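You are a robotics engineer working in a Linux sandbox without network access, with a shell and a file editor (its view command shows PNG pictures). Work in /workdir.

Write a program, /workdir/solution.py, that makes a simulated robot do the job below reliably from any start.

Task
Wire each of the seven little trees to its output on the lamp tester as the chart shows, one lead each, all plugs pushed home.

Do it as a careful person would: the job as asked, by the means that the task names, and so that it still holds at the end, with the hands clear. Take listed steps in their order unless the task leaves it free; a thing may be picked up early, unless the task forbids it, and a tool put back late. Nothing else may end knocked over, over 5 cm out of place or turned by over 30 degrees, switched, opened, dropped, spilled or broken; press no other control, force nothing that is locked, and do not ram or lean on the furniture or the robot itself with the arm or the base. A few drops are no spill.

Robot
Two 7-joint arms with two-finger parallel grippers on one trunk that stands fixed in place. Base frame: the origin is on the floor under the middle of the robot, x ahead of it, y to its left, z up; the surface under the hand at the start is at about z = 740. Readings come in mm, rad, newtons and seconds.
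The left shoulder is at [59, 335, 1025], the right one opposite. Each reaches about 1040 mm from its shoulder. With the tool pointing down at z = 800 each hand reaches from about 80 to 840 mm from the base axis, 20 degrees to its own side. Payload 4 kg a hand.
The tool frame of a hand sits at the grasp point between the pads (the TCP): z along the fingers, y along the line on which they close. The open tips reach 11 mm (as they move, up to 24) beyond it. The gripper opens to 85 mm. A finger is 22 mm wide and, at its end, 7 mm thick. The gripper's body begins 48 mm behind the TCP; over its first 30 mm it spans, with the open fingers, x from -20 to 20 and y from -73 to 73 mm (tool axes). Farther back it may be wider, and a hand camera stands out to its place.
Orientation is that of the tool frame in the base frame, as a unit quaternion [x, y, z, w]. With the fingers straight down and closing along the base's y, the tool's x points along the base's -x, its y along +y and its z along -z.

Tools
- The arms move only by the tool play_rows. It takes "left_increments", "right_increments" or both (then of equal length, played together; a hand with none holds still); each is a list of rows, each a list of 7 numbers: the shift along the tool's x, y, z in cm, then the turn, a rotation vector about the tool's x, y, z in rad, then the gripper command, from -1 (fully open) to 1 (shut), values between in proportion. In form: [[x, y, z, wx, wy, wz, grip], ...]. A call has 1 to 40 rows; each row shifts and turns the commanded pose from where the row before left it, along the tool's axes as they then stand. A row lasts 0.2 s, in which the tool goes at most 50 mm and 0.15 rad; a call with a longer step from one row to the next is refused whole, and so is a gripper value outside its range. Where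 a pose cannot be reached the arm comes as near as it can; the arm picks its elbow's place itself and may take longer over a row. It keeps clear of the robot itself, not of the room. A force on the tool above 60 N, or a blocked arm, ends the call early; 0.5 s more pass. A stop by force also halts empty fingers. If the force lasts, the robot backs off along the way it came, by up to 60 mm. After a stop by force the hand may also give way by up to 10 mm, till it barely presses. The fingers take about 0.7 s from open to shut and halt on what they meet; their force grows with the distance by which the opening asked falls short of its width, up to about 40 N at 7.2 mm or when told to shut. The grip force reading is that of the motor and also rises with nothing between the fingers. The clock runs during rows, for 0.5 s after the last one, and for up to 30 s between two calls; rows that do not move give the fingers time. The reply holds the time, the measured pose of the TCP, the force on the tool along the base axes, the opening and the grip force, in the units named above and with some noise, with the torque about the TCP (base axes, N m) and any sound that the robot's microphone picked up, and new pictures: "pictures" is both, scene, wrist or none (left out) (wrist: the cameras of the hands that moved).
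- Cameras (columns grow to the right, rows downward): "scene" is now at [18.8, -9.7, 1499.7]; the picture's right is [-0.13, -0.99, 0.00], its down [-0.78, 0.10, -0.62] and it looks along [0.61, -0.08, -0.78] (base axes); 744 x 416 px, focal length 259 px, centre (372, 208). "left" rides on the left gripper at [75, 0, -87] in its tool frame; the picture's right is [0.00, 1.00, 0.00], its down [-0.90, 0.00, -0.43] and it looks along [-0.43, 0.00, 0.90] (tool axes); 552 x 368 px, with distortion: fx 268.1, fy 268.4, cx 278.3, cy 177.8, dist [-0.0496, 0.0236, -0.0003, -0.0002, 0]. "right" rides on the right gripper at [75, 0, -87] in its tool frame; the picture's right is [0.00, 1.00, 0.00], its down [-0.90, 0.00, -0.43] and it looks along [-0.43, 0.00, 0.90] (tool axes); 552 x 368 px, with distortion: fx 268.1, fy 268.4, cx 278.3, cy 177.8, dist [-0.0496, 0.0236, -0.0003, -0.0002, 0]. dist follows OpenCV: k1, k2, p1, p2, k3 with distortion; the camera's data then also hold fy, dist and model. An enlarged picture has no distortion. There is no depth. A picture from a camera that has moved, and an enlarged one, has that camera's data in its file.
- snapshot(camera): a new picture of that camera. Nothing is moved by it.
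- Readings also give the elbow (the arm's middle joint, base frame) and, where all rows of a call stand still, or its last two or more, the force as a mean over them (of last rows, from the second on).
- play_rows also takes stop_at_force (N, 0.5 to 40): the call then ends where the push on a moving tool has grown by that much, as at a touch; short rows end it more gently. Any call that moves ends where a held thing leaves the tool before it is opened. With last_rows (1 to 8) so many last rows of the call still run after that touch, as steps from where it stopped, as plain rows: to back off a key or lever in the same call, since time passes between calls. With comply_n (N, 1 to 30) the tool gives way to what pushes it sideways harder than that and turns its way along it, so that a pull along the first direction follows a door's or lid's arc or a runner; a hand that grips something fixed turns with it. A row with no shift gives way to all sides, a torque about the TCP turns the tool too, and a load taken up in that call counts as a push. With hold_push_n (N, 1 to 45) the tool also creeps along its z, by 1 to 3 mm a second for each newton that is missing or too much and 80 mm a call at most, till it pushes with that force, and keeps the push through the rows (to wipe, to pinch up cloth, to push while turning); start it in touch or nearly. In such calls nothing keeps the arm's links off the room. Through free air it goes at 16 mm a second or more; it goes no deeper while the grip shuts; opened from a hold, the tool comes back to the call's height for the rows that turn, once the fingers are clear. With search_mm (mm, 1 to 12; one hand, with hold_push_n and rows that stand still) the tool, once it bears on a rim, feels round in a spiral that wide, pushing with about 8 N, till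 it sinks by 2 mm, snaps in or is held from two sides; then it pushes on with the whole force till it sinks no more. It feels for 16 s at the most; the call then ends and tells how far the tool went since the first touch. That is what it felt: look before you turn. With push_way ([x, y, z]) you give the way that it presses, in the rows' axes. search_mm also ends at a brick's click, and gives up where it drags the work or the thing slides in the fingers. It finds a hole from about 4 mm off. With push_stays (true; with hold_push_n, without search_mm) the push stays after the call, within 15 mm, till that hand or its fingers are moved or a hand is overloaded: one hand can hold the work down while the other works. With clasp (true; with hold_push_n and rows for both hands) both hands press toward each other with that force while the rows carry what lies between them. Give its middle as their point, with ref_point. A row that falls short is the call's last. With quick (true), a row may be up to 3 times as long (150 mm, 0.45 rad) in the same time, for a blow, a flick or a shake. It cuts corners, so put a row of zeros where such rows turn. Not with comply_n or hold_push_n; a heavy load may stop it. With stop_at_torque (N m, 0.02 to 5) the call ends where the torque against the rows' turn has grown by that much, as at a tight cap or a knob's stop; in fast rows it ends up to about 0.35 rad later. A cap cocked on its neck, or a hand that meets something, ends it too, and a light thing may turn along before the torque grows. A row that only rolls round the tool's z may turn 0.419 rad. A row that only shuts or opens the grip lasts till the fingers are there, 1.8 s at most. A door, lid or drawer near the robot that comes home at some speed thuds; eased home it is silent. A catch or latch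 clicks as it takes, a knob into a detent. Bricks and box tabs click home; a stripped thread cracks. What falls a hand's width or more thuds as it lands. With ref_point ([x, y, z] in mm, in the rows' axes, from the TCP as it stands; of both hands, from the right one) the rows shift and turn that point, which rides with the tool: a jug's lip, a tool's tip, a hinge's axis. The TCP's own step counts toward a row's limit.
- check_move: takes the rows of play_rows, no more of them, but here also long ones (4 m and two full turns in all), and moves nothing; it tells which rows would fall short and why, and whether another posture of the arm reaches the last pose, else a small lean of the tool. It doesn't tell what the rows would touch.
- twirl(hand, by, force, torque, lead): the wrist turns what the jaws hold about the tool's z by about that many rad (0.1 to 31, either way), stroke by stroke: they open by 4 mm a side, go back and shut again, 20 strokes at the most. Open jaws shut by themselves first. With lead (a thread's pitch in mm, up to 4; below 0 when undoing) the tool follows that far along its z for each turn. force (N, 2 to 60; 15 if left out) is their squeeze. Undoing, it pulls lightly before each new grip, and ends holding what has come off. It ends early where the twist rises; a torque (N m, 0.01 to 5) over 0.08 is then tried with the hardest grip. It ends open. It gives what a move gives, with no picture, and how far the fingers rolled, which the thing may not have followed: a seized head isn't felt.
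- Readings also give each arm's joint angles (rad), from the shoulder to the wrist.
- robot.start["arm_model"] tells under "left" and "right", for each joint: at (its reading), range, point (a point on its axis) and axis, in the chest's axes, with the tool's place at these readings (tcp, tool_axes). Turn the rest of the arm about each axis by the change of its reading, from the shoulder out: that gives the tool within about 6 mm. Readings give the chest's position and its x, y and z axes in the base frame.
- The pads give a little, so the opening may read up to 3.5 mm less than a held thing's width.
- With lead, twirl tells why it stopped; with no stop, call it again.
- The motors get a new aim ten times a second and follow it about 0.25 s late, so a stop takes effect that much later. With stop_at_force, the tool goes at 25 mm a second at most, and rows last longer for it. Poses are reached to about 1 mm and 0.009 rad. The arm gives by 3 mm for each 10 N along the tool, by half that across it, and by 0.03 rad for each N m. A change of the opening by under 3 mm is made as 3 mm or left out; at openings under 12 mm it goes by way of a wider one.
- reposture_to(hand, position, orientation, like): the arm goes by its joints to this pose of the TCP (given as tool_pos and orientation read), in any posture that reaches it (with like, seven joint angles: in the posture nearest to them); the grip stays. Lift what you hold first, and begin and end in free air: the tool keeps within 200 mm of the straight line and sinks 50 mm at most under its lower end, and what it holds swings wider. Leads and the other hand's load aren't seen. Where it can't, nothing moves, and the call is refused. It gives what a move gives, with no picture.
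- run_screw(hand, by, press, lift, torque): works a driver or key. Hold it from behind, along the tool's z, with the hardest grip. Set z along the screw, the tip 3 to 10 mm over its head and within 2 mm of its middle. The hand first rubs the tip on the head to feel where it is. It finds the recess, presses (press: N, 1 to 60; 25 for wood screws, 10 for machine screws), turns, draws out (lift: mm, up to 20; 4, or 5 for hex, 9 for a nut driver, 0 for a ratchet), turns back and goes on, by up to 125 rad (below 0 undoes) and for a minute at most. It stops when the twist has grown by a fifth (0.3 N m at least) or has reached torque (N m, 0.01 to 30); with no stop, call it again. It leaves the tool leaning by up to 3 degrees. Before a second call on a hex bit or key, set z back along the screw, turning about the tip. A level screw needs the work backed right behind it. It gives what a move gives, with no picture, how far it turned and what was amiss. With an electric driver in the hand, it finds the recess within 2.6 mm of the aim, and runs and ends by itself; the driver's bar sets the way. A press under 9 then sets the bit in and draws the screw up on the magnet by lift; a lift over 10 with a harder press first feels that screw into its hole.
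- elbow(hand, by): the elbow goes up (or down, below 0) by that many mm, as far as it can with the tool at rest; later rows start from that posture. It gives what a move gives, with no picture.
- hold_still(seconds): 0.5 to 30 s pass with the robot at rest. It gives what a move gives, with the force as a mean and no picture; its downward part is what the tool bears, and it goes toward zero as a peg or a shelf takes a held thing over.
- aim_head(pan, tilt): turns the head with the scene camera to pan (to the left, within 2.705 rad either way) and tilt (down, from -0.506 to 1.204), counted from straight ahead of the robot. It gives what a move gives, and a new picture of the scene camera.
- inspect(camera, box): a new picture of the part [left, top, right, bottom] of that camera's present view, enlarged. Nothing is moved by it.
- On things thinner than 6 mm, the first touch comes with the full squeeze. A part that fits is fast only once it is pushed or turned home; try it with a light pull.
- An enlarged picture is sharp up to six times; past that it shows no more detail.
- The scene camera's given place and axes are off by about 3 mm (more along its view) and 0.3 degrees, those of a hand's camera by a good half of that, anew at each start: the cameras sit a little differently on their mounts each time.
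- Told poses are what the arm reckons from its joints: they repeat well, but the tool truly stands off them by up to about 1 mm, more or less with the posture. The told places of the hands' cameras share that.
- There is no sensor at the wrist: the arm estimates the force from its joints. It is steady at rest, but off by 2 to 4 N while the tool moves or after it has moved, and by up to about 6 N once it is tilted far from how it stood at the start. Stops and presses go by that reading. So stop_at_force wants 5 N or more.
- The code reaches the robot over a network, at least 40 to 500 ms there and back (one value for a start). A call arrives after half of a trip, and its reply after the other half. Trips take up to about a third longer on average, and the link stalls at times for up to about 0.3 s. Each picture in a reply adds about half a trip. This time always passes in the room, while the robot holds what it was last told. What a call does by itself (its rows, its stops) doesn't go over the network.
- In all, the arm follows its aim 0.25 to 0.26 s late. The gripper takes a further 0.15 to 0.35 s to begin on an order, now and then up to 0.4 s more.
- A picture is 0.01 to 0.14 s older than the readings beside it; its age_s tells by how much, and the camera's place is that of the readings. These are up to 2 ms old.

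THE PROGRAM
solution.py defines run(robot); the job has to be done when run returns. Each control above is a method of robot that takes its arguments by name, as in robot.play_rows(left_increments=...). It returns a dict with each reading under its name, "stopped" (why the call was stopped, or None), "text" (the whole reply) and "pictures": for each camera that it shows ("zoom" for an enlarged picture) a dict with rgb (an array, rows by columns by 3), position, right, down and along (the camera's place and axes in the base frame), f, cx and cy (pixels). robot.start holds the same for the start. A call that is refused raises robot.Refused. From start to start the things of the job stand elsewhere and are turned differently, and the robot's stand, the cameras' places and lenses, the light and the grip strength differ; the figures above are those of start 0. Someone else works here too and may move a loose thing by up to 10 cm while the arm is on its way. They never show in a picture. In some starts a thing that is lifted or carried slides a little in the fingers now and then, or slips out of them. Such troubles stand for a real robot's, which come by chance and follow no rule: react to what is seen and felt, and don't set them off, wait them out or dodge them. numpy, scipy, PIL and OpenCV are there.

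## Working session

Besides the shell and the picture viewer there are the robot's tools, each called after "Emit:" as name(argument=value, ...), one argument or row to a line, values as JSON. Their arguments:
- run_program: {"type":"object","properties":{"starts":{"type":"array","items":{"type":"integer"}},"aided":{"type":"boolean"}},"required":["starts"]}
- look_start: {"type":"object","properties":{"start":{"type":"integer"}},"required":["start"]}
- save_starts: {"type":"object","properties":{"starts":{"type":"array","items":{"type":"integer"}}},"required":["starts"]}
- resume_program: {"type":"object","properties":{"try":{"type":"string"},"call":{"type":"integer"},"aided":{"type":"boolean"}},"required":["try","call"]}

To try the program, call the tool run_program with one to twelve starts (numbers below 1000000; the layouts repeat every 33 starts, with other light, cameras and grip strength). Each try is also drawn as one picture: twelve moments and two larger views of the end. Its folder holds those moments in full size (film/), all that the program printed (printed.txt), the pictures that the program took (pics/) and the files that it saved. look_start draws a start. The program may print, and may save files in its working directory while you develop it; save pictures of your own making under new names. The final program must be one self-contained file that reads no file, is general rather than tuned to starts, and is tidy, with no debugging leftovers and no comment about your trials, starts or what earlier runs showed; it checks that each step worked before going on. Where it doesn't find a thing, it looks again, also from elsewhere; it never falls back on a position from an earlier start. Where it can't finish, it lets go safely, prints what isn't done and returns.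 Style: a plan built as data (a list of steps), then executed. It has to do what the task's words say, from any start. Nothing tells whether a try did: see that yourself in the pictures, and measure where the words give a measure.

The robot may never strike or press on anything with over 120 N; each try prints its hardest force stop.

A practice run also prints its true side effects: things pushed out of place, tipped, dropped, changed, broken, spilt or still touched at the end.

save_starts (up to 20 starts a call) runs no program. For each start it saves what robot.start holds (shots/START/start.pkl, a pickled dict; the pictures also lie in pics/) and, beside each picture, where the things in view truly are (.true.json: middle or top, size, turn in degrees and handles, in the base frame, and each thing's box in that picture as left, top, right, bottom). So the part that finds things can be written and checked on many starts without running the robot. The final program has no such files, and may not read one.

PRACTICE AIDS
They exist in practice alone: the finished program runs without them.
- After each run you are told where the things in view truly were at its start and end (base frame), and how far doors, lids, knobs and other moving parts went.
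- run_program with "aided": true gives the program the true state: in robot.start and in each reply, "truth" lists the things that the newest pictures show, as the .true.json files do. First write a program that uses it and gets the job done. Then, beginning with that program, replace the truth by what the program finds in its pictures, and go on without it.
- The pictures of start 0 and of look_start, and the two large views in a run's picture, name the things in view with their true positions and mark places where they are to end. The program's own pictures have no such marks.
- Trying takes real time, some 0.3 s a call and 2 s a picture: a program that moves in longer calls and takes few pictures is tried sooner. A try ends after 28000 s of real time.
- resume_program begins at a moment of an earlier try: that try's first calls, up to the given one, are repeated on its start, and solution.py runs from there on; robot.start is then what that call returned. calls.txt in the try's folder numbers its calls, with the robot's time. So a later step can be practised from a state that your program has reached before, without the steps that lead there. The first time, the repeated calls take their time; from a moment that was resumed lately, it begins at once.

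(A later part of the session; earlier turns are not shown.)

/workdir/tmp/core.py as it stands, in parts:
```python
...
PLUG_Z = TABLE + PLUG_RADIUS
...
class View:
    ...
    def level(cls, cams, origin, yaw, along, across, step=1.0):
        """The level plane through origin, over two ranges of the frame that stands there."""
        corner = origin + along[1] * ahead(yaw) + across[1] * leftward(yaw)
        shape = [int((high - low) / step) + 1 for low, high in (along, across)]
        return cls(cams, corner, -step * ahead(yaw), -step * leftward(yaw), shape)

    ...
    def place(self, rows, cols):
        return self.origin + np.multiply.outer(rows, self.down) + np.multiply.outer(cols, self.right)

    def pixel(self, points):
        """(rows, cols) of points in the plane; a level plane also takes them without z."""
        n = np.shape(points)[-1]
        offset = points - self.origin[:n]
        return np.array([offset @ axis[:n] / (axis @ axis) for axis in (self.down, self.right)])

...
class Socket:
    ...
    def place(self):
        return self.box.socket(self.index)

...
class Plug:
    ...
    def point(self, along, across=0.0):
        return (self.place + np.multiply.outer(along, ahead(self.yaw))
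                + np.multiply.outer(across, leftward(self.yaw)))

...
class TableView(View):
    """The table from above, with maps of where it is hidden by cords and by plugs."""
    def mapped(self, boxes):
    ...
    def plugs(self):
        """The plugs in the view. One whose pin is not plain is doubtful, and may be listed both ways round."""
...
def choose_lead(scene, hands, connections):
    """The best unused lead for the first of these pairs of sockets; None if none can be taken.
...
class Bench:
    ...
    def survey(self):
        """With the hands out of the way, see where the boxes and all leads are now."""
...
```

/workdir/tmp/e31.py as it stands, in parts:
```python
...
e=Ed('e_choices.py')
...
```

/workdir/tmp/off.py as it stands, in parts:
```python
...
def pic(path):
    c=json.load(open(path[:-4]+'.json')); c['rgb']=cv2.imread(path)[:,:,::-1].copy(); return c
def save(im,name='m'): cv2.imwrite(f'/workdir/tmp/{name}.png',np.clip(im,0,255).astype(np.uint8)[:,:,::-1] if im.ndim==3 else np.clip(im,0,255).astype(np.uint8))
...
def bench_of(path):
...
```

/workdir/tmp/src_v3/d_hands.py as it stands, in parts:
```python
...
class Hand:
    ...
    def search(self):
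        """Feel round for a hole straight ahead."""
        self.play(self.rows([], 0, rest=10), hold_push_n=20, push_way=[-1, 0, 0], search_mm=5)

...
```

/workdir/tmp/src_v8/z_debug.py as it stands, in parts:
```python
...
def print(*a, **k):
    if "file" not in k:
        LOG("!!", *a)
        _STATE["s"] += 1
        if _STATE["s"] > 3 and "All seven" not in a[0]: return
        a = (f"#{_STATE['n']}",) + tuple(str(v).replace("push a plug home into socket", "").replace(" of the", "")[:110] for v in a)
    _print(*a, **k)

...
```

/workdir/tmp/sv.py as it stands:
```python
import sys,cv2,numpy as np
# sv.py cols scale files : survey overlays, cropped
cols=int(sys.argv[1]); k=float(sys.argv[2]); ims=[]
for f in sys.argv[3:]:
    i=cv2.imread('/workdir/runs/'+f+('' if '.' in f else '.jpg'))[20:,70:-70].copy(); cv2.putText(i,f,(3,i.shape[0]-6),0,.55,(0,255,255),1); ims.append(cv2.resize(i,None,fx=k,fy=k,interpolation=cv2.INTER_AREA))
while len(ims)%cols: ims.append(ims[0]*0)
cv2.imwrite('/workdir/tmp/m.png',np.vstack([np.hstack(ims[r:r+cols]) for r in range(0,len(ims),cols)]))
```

View /workdir/tmp/m1.png

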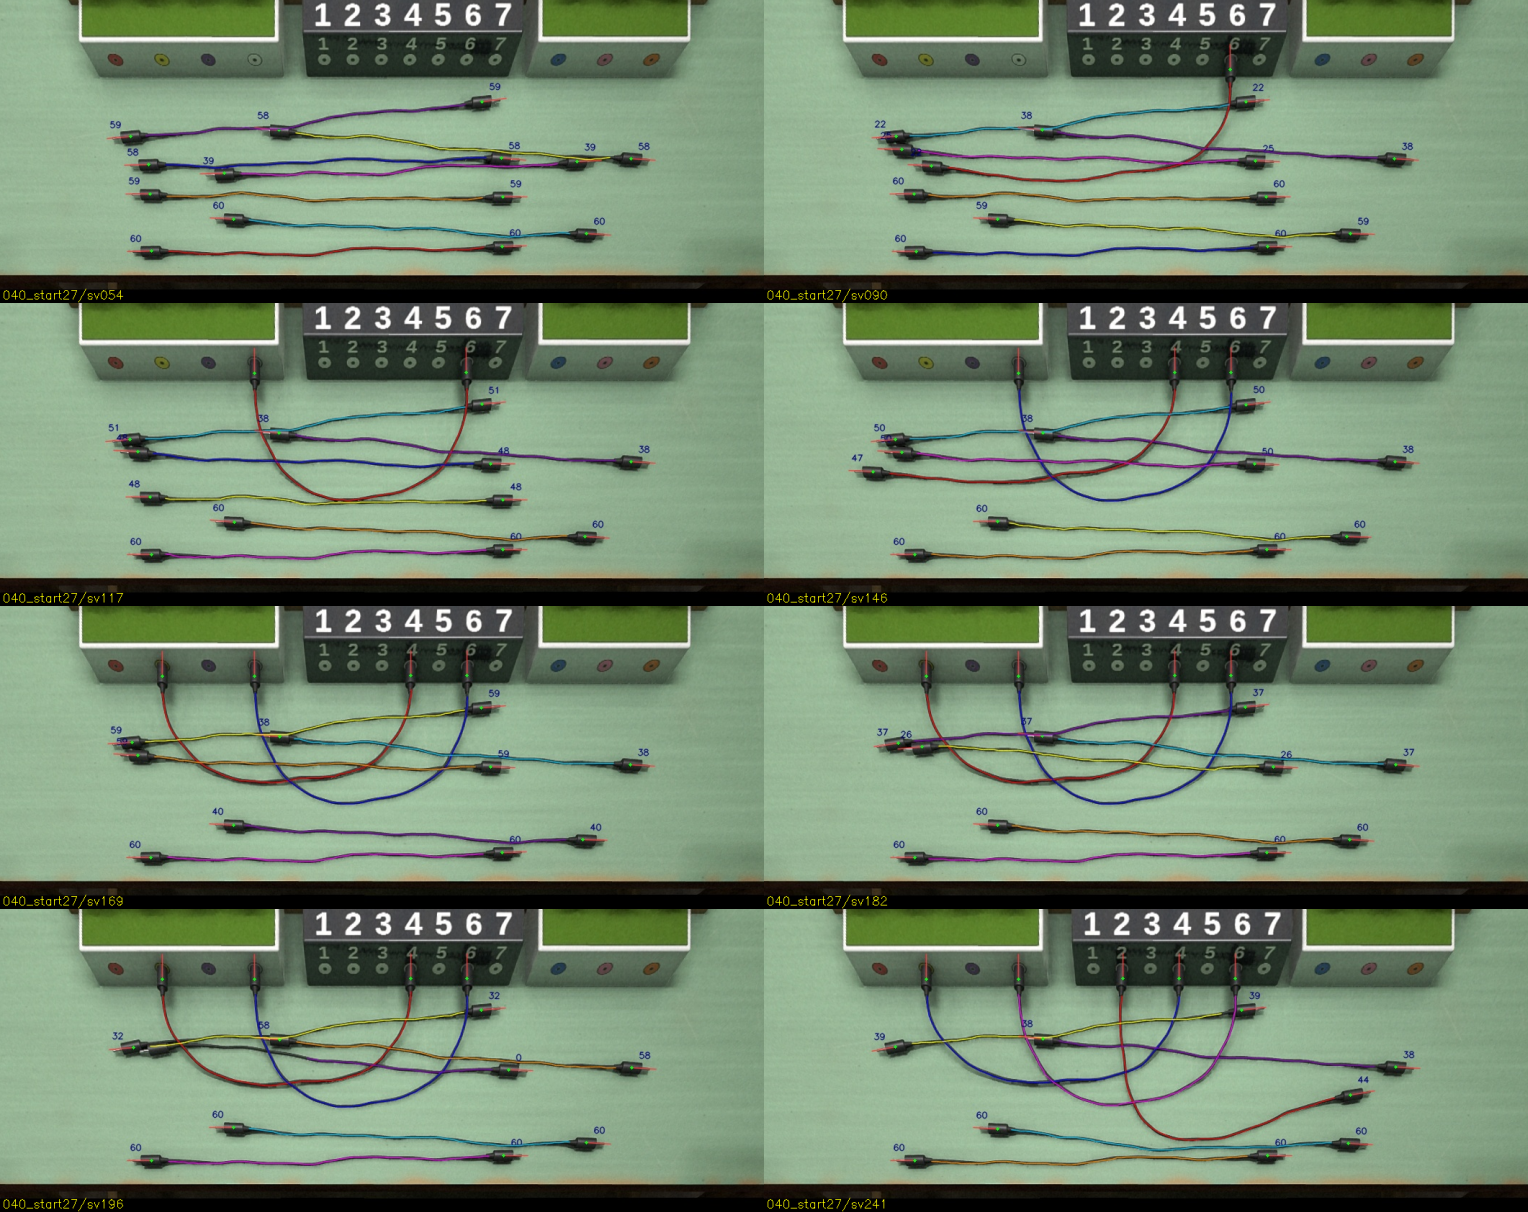

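View /workdir/tmp/m.png

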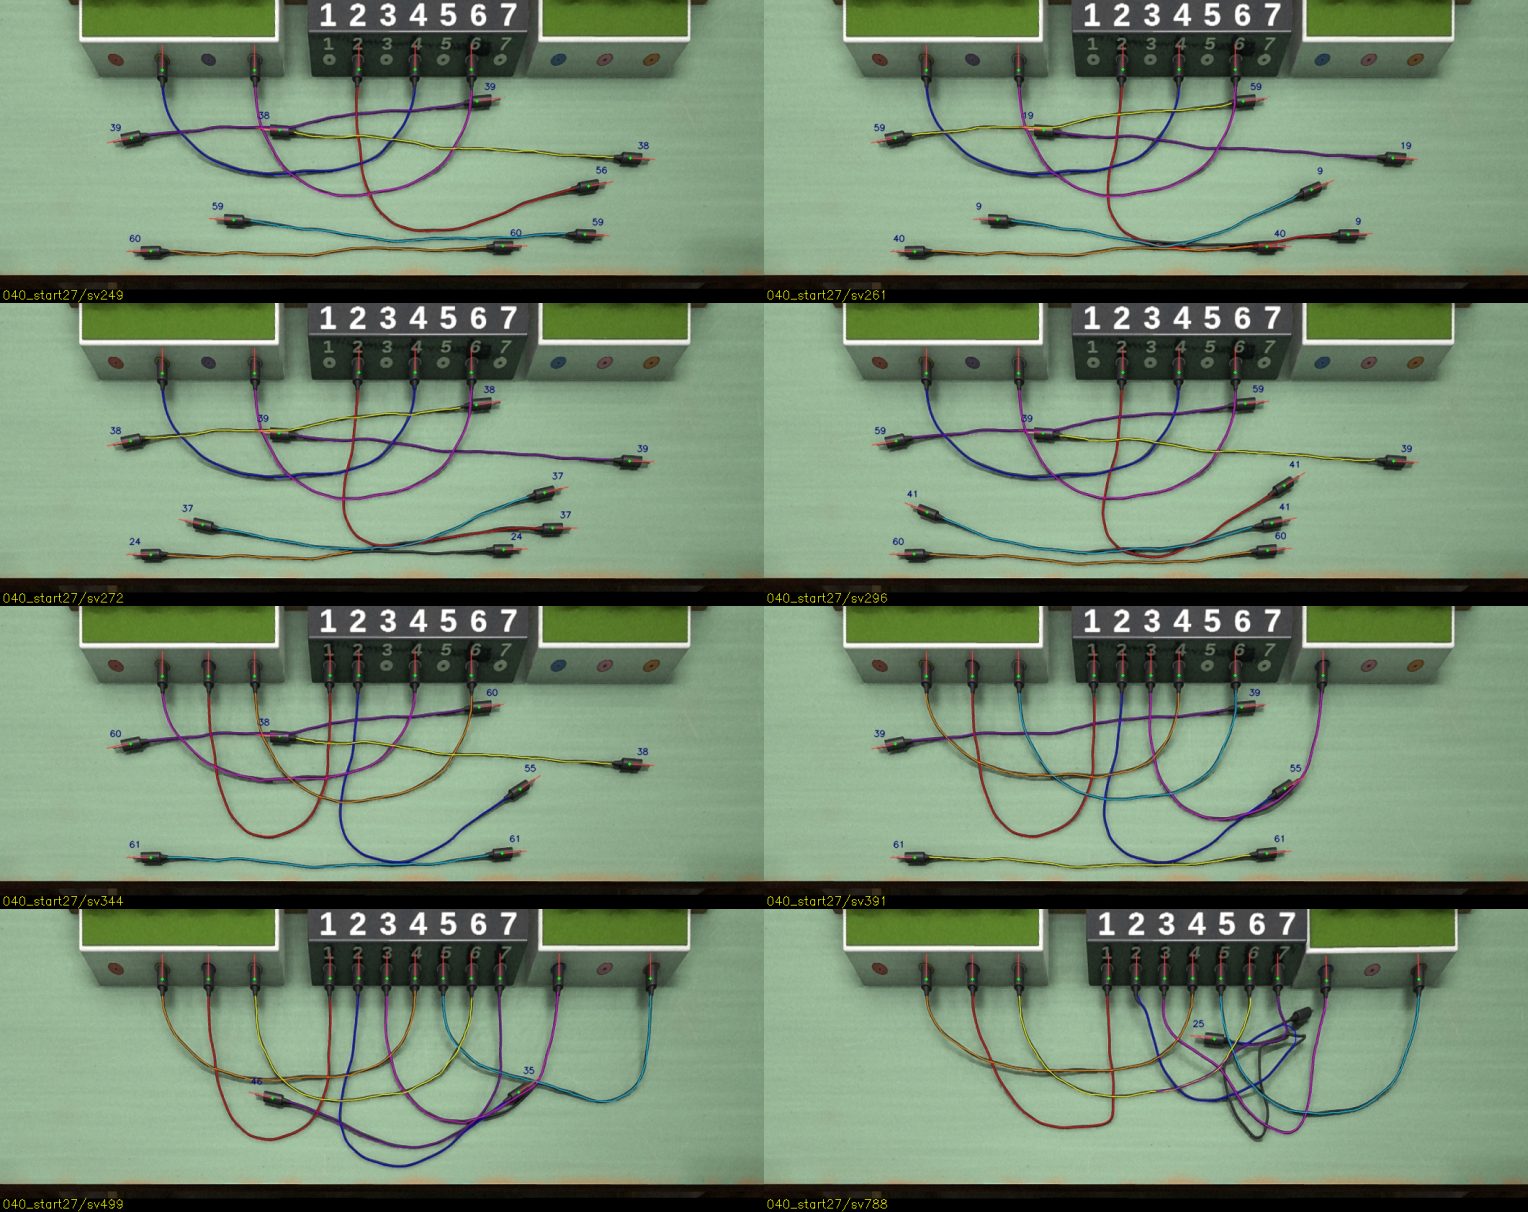

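```bash
cd /workdir; awk '$1>=155 && $1<=185' runs/040_start27/calls.txt | tr '\n' ';'; echo; ls runs/040_start27/pics | grep -E '^(1[6-9].|39.|40.|41.)_(left|right).png' | tr '\n' ' '; echo; python - <<'X'
import glob,re
for d in sorted(glob.glob('/workdir/runs/03[0-9]*/log.txt')):
    for l in open(d):
        m=re.search(r'first socket (\d) of the tester (\w+)',l)
        if m and (m[2]=='left')!=(m[1] in '6421'): print(d.split('/')[-2],l[:110].strip())
X
cd tmp; cat > t30.py <<'X'
from off import *
core.LOG=lambda *a:None
for f in sys.argv[1:]:
    b=bench_of(f+'.pkl'); s=b.survey()
    later=[p for p in b.connections if not any(e.filled for e in p)]
    c=choose_lead(s,b.hands,later)
    if c: g=c[0]; print(f,later[0][0].index+1,g.hand.name,g.plug.place.round(),round(g.plug.yaw,2),'land',g.landing,'shallow',g.shallow,'lean',g.lean,'cost',round(g.cost),c[1].place.round())
    else: print(f,None)
X
python t30.py 040_start27/sv169 040_start27/sv182 040_start27/sv196 040_start27/sv391 040_start27/sv402 040_start20/sv057; for r in 21 22 24 29; do python replay.py 040_start$r > r$r.txt & done; wait; cat r21.txt r22.txt r24.txt r29.txt
```

```text
155 360.2 s play_rows;156 363.0 s play_rows;157 368.8 s play_rows;158 370.0 s play_rows;159 371.9 s play_rows;160 374.1 s play_rows;161 374.2 s inspect;162 374.3 s inspect;163 378.6 s play_rows;164 380.4 s play_rows;165 382.0 s play_rows;166 383.2 s play_rows;167 384.6 s play_rows;168 387.3 s play_rows;169 388.7 s play_rows;170 390.5 s play_rows;171 409.2 s play_rows;172 415.8 s play_rows;173 421.7 s play_rows;174 425.9 s play_rows;175 427.5 s play_rows;176 429.3 s play_rows;177 447.5 s play_rows;178 449.1 s play_rows;179 450.9 s play_rows;180 452.0 s play_rows;181 453.4 s play_rows;182 454.9 s play_rows;183 460.2 s play_rows;184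 461.2 s play_rows;185 462.2 s play_rows;
171_left.png 184_left.png 198_right.png 393_right.png 404_right.png 414_right.png 415_right.png 
030_start1026 #340 874s first socket 7 of the tester left [470.7  -79.15 747.  ] 1.92 41 0 80.0 to [492.44 255.   765.  ] 1.
030_start660019 #44 84s first socket 6 of the tester right [ 564.95 -447.95  747.  ] -1.52 -10.0 0 0.0 to [ 570.8 -510.   765.
030_start9912 #429 1197s first socket 3 of the tester left [427.95 322.4  747.  ] 1.05 41 0 80.0 to [393.28 405.   765.  ] 1
030_start9912 #547 1482s first socket 7 of the tester left [359.  20. 747.] 1.57 -10.0 0 0.0 to [383.28 255.   765.  ] 1.78
036_start184 #43 90s first socket 6 of the tester right [ 560.95 -454.7   747.  ] -1.52 -10.0 0 0.0 to [ 578.57 -510.    76
039_start203 #36 79s first socket 6 of the tester right [ 621.55 -402.3   747.  ] -1.59 -10.0 0 0.0 to [ 566.75 -450.    76
040_start27/sv169 2 left [569. 307. 747.] 1.64 land 41 shallow False lean 0 cost 30 [475. 330. 765.]
040_start27/sv182 2 left [568. 304. 747.] 1.7 land 41 shallow False lean 0 cost 30 [485. 330. 765.]
040_start27/sv196 2 left [566. 305. 747.] 1.66 land -10.0 shallow False lean 0 cost 0 [515. 345. 765.]
040_start27/sv391 5 right [ 415. -208.  747.] -1.48 land -10.0 shallow False lean 0 cost 0 [ 485. -450.  765.]
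040_start27/sv402 5 right [ 618. -176.  747.] -1.44 land 41 shallow False lean 0.3 cost 110 [ 485. -450.  765.]
040_start20/sv057 6 right [ 694. -128.  747.] -1.57 land -10.0 shallow False lean 0.1 cost 10 [ 617. -435.  765.]
8 0 14 | 17 0 14 | 26 0 14 | 35 0 14 | 44 0 14 | 53 0 14 | 84 1 14 | 100 1 14 | 125 2 14 | 153 3 14 | 176 4 14 | 212 5 14 | 235 6 15 | 261 7 14 | 283 8 14 | 309 9 14 | 332 10 14 | 357 11 14 | 388 12 14 | 413 13 14 | 435 14 15 | 
8 0 13 | 17 0 13 | 26 0 13 | 36 0 13 | 45 0 13 | 78 1 14 | 104 2 14 | 133 3 14 | 158 4 14 | 184 5 14 | 207 6 14 | 234 7 14 | 257 8 14 | 283 9 14 | 305 10 14 | 331 11 14 | 353 12 14 | 381 13 14 | 403 14 14 | 
8 0 14 | 17 0 14 | 26 0 14 | 35 0 14 | 69 1 14 | 94 2 14 | 123 3 14 | 147 4 14 | 175 5 14 | 216 6 14 | 223 6 14 | 252 7 14 | 275 8 14 | 301 9 14 | 323 10 14 | 338 10 14 | 363 11 14 | 385 12 14 | 411 13 14 | 433 14 14 | 
8 0 14 | 17 0 14 | 26 0 14 | 35 0 14 | 45 0 14 | 54 0 14 | 87 1 14 | 112 2 14 | 150 3 14 | 173 4 14 | 203 5 14 | 225 6 14 | 252 7 14 | 274 8 14 | 300 9 12 | 312 9 13 | 323 9 14 | 335 9 14 | 357 10 14 | 383 11 14 | 404 12 14 | 433 13 14 | 464 14 14 | 
```

```bash
cd /workdir/tmp; cat > t31.py <<'X'
from off import *
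core.LOG=lambda *a:None
ims=[]
for sv,f,pl in (('040_start27/sv169','171_left',(569,307,1.64)),('040_start27/sv182','184_left',(568,304,1.7)),('040_start27/sv391','393_right',(618,-176,-1.44)),('040_start27/sv402','404_right',(618,-176,-1.44))):
    b=bench_of(sv+'.pkl'); s=b.survey(); cam=pic('/workdir/runs/040_start27/pics/'+f+'.png')
    P=np.array([*pl[:2],PLUG_Z]); yaw=pl[2]
    print(f,'cam',np.round(cam['position']),'head',[(p.place[:2].round(1).tolist(),round(p.yaw,2)) for p in s.plugs if np.linalg.norm(p.place-P)<50 and not p.socket])
    v=TableView.level([cam],P,yaw,(-75,70),(-60,60),.5).mapped(b.boxes); ps=v.plugs()
    print('   hand',[(p.place[:2].round(1).tolist(),round(p.yaw,2),p.doubtful) for p in ps])
    im=np.ascontiguousarray(v.rgb.clip(0,255).astype(np.uint8))
    for p in ps: cv2.line(im,*[tuple(int(x) for x in v.pixel(q[:2])[::-1]) for q in (p.place,p.point(30.))],(255,0,0),1)
    cv2.circle(im,tuple(int(x) for x in v.pixel(P[:2])[::-1]),3,(0,255,0),-1)
    ims.append(np.vstack([cv2.resize(cam['rgb'],(386,258)),cv2.resize(im,(386,465))]))
save(np.hstack(ims))
X
python t31.py
```

```text
171_left cam [568. 203. 936.] head [([551.0, 299.0], np.float64(1.52)), ([569.3, 307.3], np.float64(1.64))]
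   hand [([545.3, 292.2], np.float64(1.52), np.False_), ([563.3, 303.0], np.float64(1.66), np.False_)]
184_left cam [573. 201. 935.] head [([563.2, 271.3], np.float64(1.66)), ([567.8, 304.5], np.float64(1.7))]
   hand [([556.1, 266.6], np.float64(1.66), np.False_), ([561.4, 303.7], np.float64(1.75), np.False_)]
393_right cam [599. -75. 938.] head [([617.5, -172.8], np.float64(-1.44))]
   hand [([637.3, -173.1], np.float64(-0.07), np.False_), ([609.7, -178.9], np.float64(-1.48), np.False_)]
404_right cam [598. -78. 938.] head [([618.0, -175.9], np.float64(-1.44))]
   hand [([634.6, -172.6], np.float64(-0.07), np.False_), ([609.8, -174.2], np.float64(-1.46), np.True_), ([609.8, -174.2], np.float64(1.68), np.True_)]
```

View /workdir/tmp/m.png

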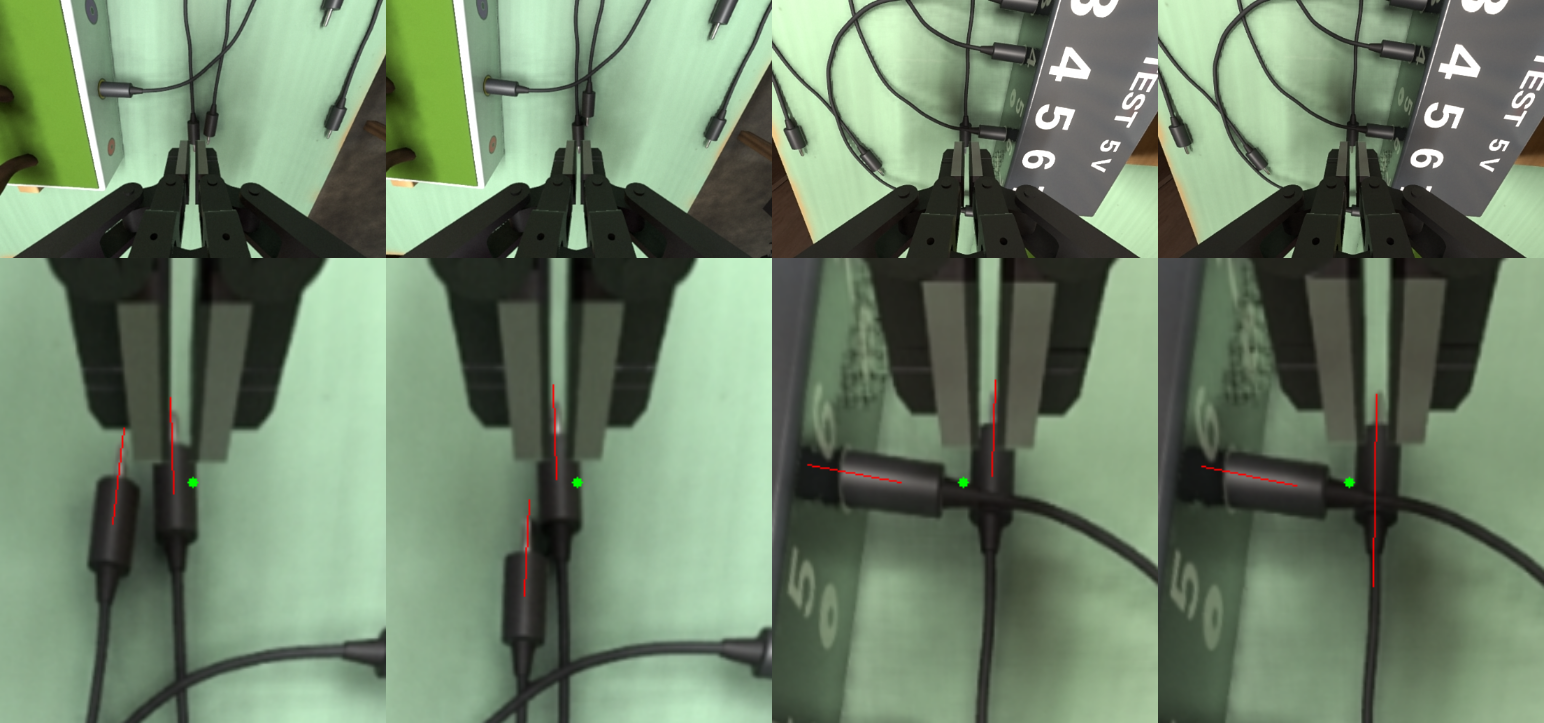

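```bash
cd /workdir/tmp; python - <<'X'
import pickle,numpy as np
s=pickle.load(open('/workdir/shots/0/start.pkl','rb'))
for h in('left','right'):
    m=s['arm_model'][h]
    print(h,[ (j['at'],j['range']) for j in (m['joints'] if 'joints' in m else m)] if not isinstance(m,dict) or 'joints' in m else m)
X
python - <<'X'
import glob,re,numpy as np
nums=lambda s:[float(v) for v in re.findall(r'-?\d+\.?\d*(?:e-?\d+)?',s)]
# slides: outcomes by landing
from collections import Counter
C=Counter()
for d in sorted(glob.glob('/workdir/runs/03[0-9]*/log.txt')):
    L=open(d).read().splitlines()
    for i,l in enumerate(L):
        m=re.search(r'first .*\] \S+ (\S+) (\S+) (\S+) to',l) or re.search(r"second .*'\w+', (\S+), (\S+), (\S+)\)",l)
        if m:
            nxt=[x for x in L[i+1:i+5] if '!!' in x or 'rings [' in x or 'pull' in x]
            r='ok' if not nxt or 'rings [' in nxt[0] else nxt[0].split(': ')[-1][:40] if '!!' in nxt[0] else 'pull'
            C[float(m[1]),r]+=1
for k in sorted(C): print(k,C[k])
X
cd ..; python tmp/sv.py 2 0.72 040_start22/sv045 040_start22/sv078 039_start205/sv036 039_start205/sv083 040_start29/sv300 040_start29/sv335 040_start24/sv216 040_start24/sv323
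```

```text
left {'at': [-0.12514, 0.50353, -0.67666, 1.44461, 0.3187, 1.30516, 2.56755], 'range': [[-3.05433, 3.05433], [-2.19911, 2.19911], [-3.05433, 3.05433], [0.03491, 2.53073], [-3.05433, 3.05433], [-2.04204, 2.04204], [-3.05433, 3.05433]], 'point': [[60.0, 330.0, -128.4], [59.3, 335.3, 0.0], [159.2, 354.3, 184.3], [257.1, 361.6, 370.5], [423.1, 247.0, 317.6], [508.8, 191.3, 289.8], [508.7, 191.3, 122.3]], 'axis': [[0.0, 0.0, -1.0], [-0.1248, 0.9922, 0.0], [0.4787, 0.0602, 0.8759], [0.4468, 0.8421, -0.3021], [0.81, -0.5242, -0.2629], [0.5433, 0.8395, 0.0002], [-0.0002, 0.0004, -1.0]], 'slides': [False, False, False, False, False, False, False], 'tcp': [508.7, 191.3, -19.7], 'tool_axes': [[-1.0, 0.0003, 0.0002], [0.0003, 1.0, 0.0004], [-0.0002, 0.0004, -1.0]]}
right {'at': [-0.47578, 0.5435, -1.13656, 1.45403, 0.49271, 1.45316, 2.47959], 'range': [[-3.05433, 3.05433], [-2.19911, 2.19911], [-3.05433, 3.05433], [0.03491, 2.53073], [-3.05433, 3.05433], [-2.04204, 2.04204], [-3.05433, 3.05433]], 'point': [[60.0, -330.0, -128.4], [57.5, -334.8, 0.0], [151.3, -390.3, 180.1], [244.9, -435.5, 363.1], [405.1, -303.7, 341.9], [488.1, -239.0, 329.5], [488.2, -238.9, 162.1]], 'axis': [[0.0, 0.0, 1.0], [0.458, 0.8889, 0.0], [-0.4597, 0.2368, -0.8559], [-0.4976, 0.7296, 0.4691], [-0.7841, -0.6096, 0.1164], [-0.6138, 0.7894, -0.0008], [-0.0013, 0.0, 1.0]], 'slides': [False, False, False, False, False, False, False], 'tcp': [488.4, -238.9, 20.0], 'tool_axes': [[-1.0, 0.0011, -0.0013], [0.0011, 1.0, 0.0], [0.0013, 0.0, -1.0]]}
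(-36.0, 'ok') 19
(-36.0, 'the left hand fell short of its aim') 1
(-10.0, 'ok') 790
(-10.0, 'pull') 1
(-10.0, 'the lead is caught or has slipped') 1
(-10.0, 'the left hand fell short of its aim') 12
(-10.0, 'the plug is not where it was') 3
(-10.0, 'the right hand fell short of its aim') 7
(41.0, 'ok') 20
(41.0, 'pull') 1
(41.0, 'the fingers did not close on the plug al') 2
(41.0, 'the held thing left the tool; the comman') 1
(41.0, 'the lead is caught or has slipped') 1
(41.0, 'the plug is not where it was') 1
```

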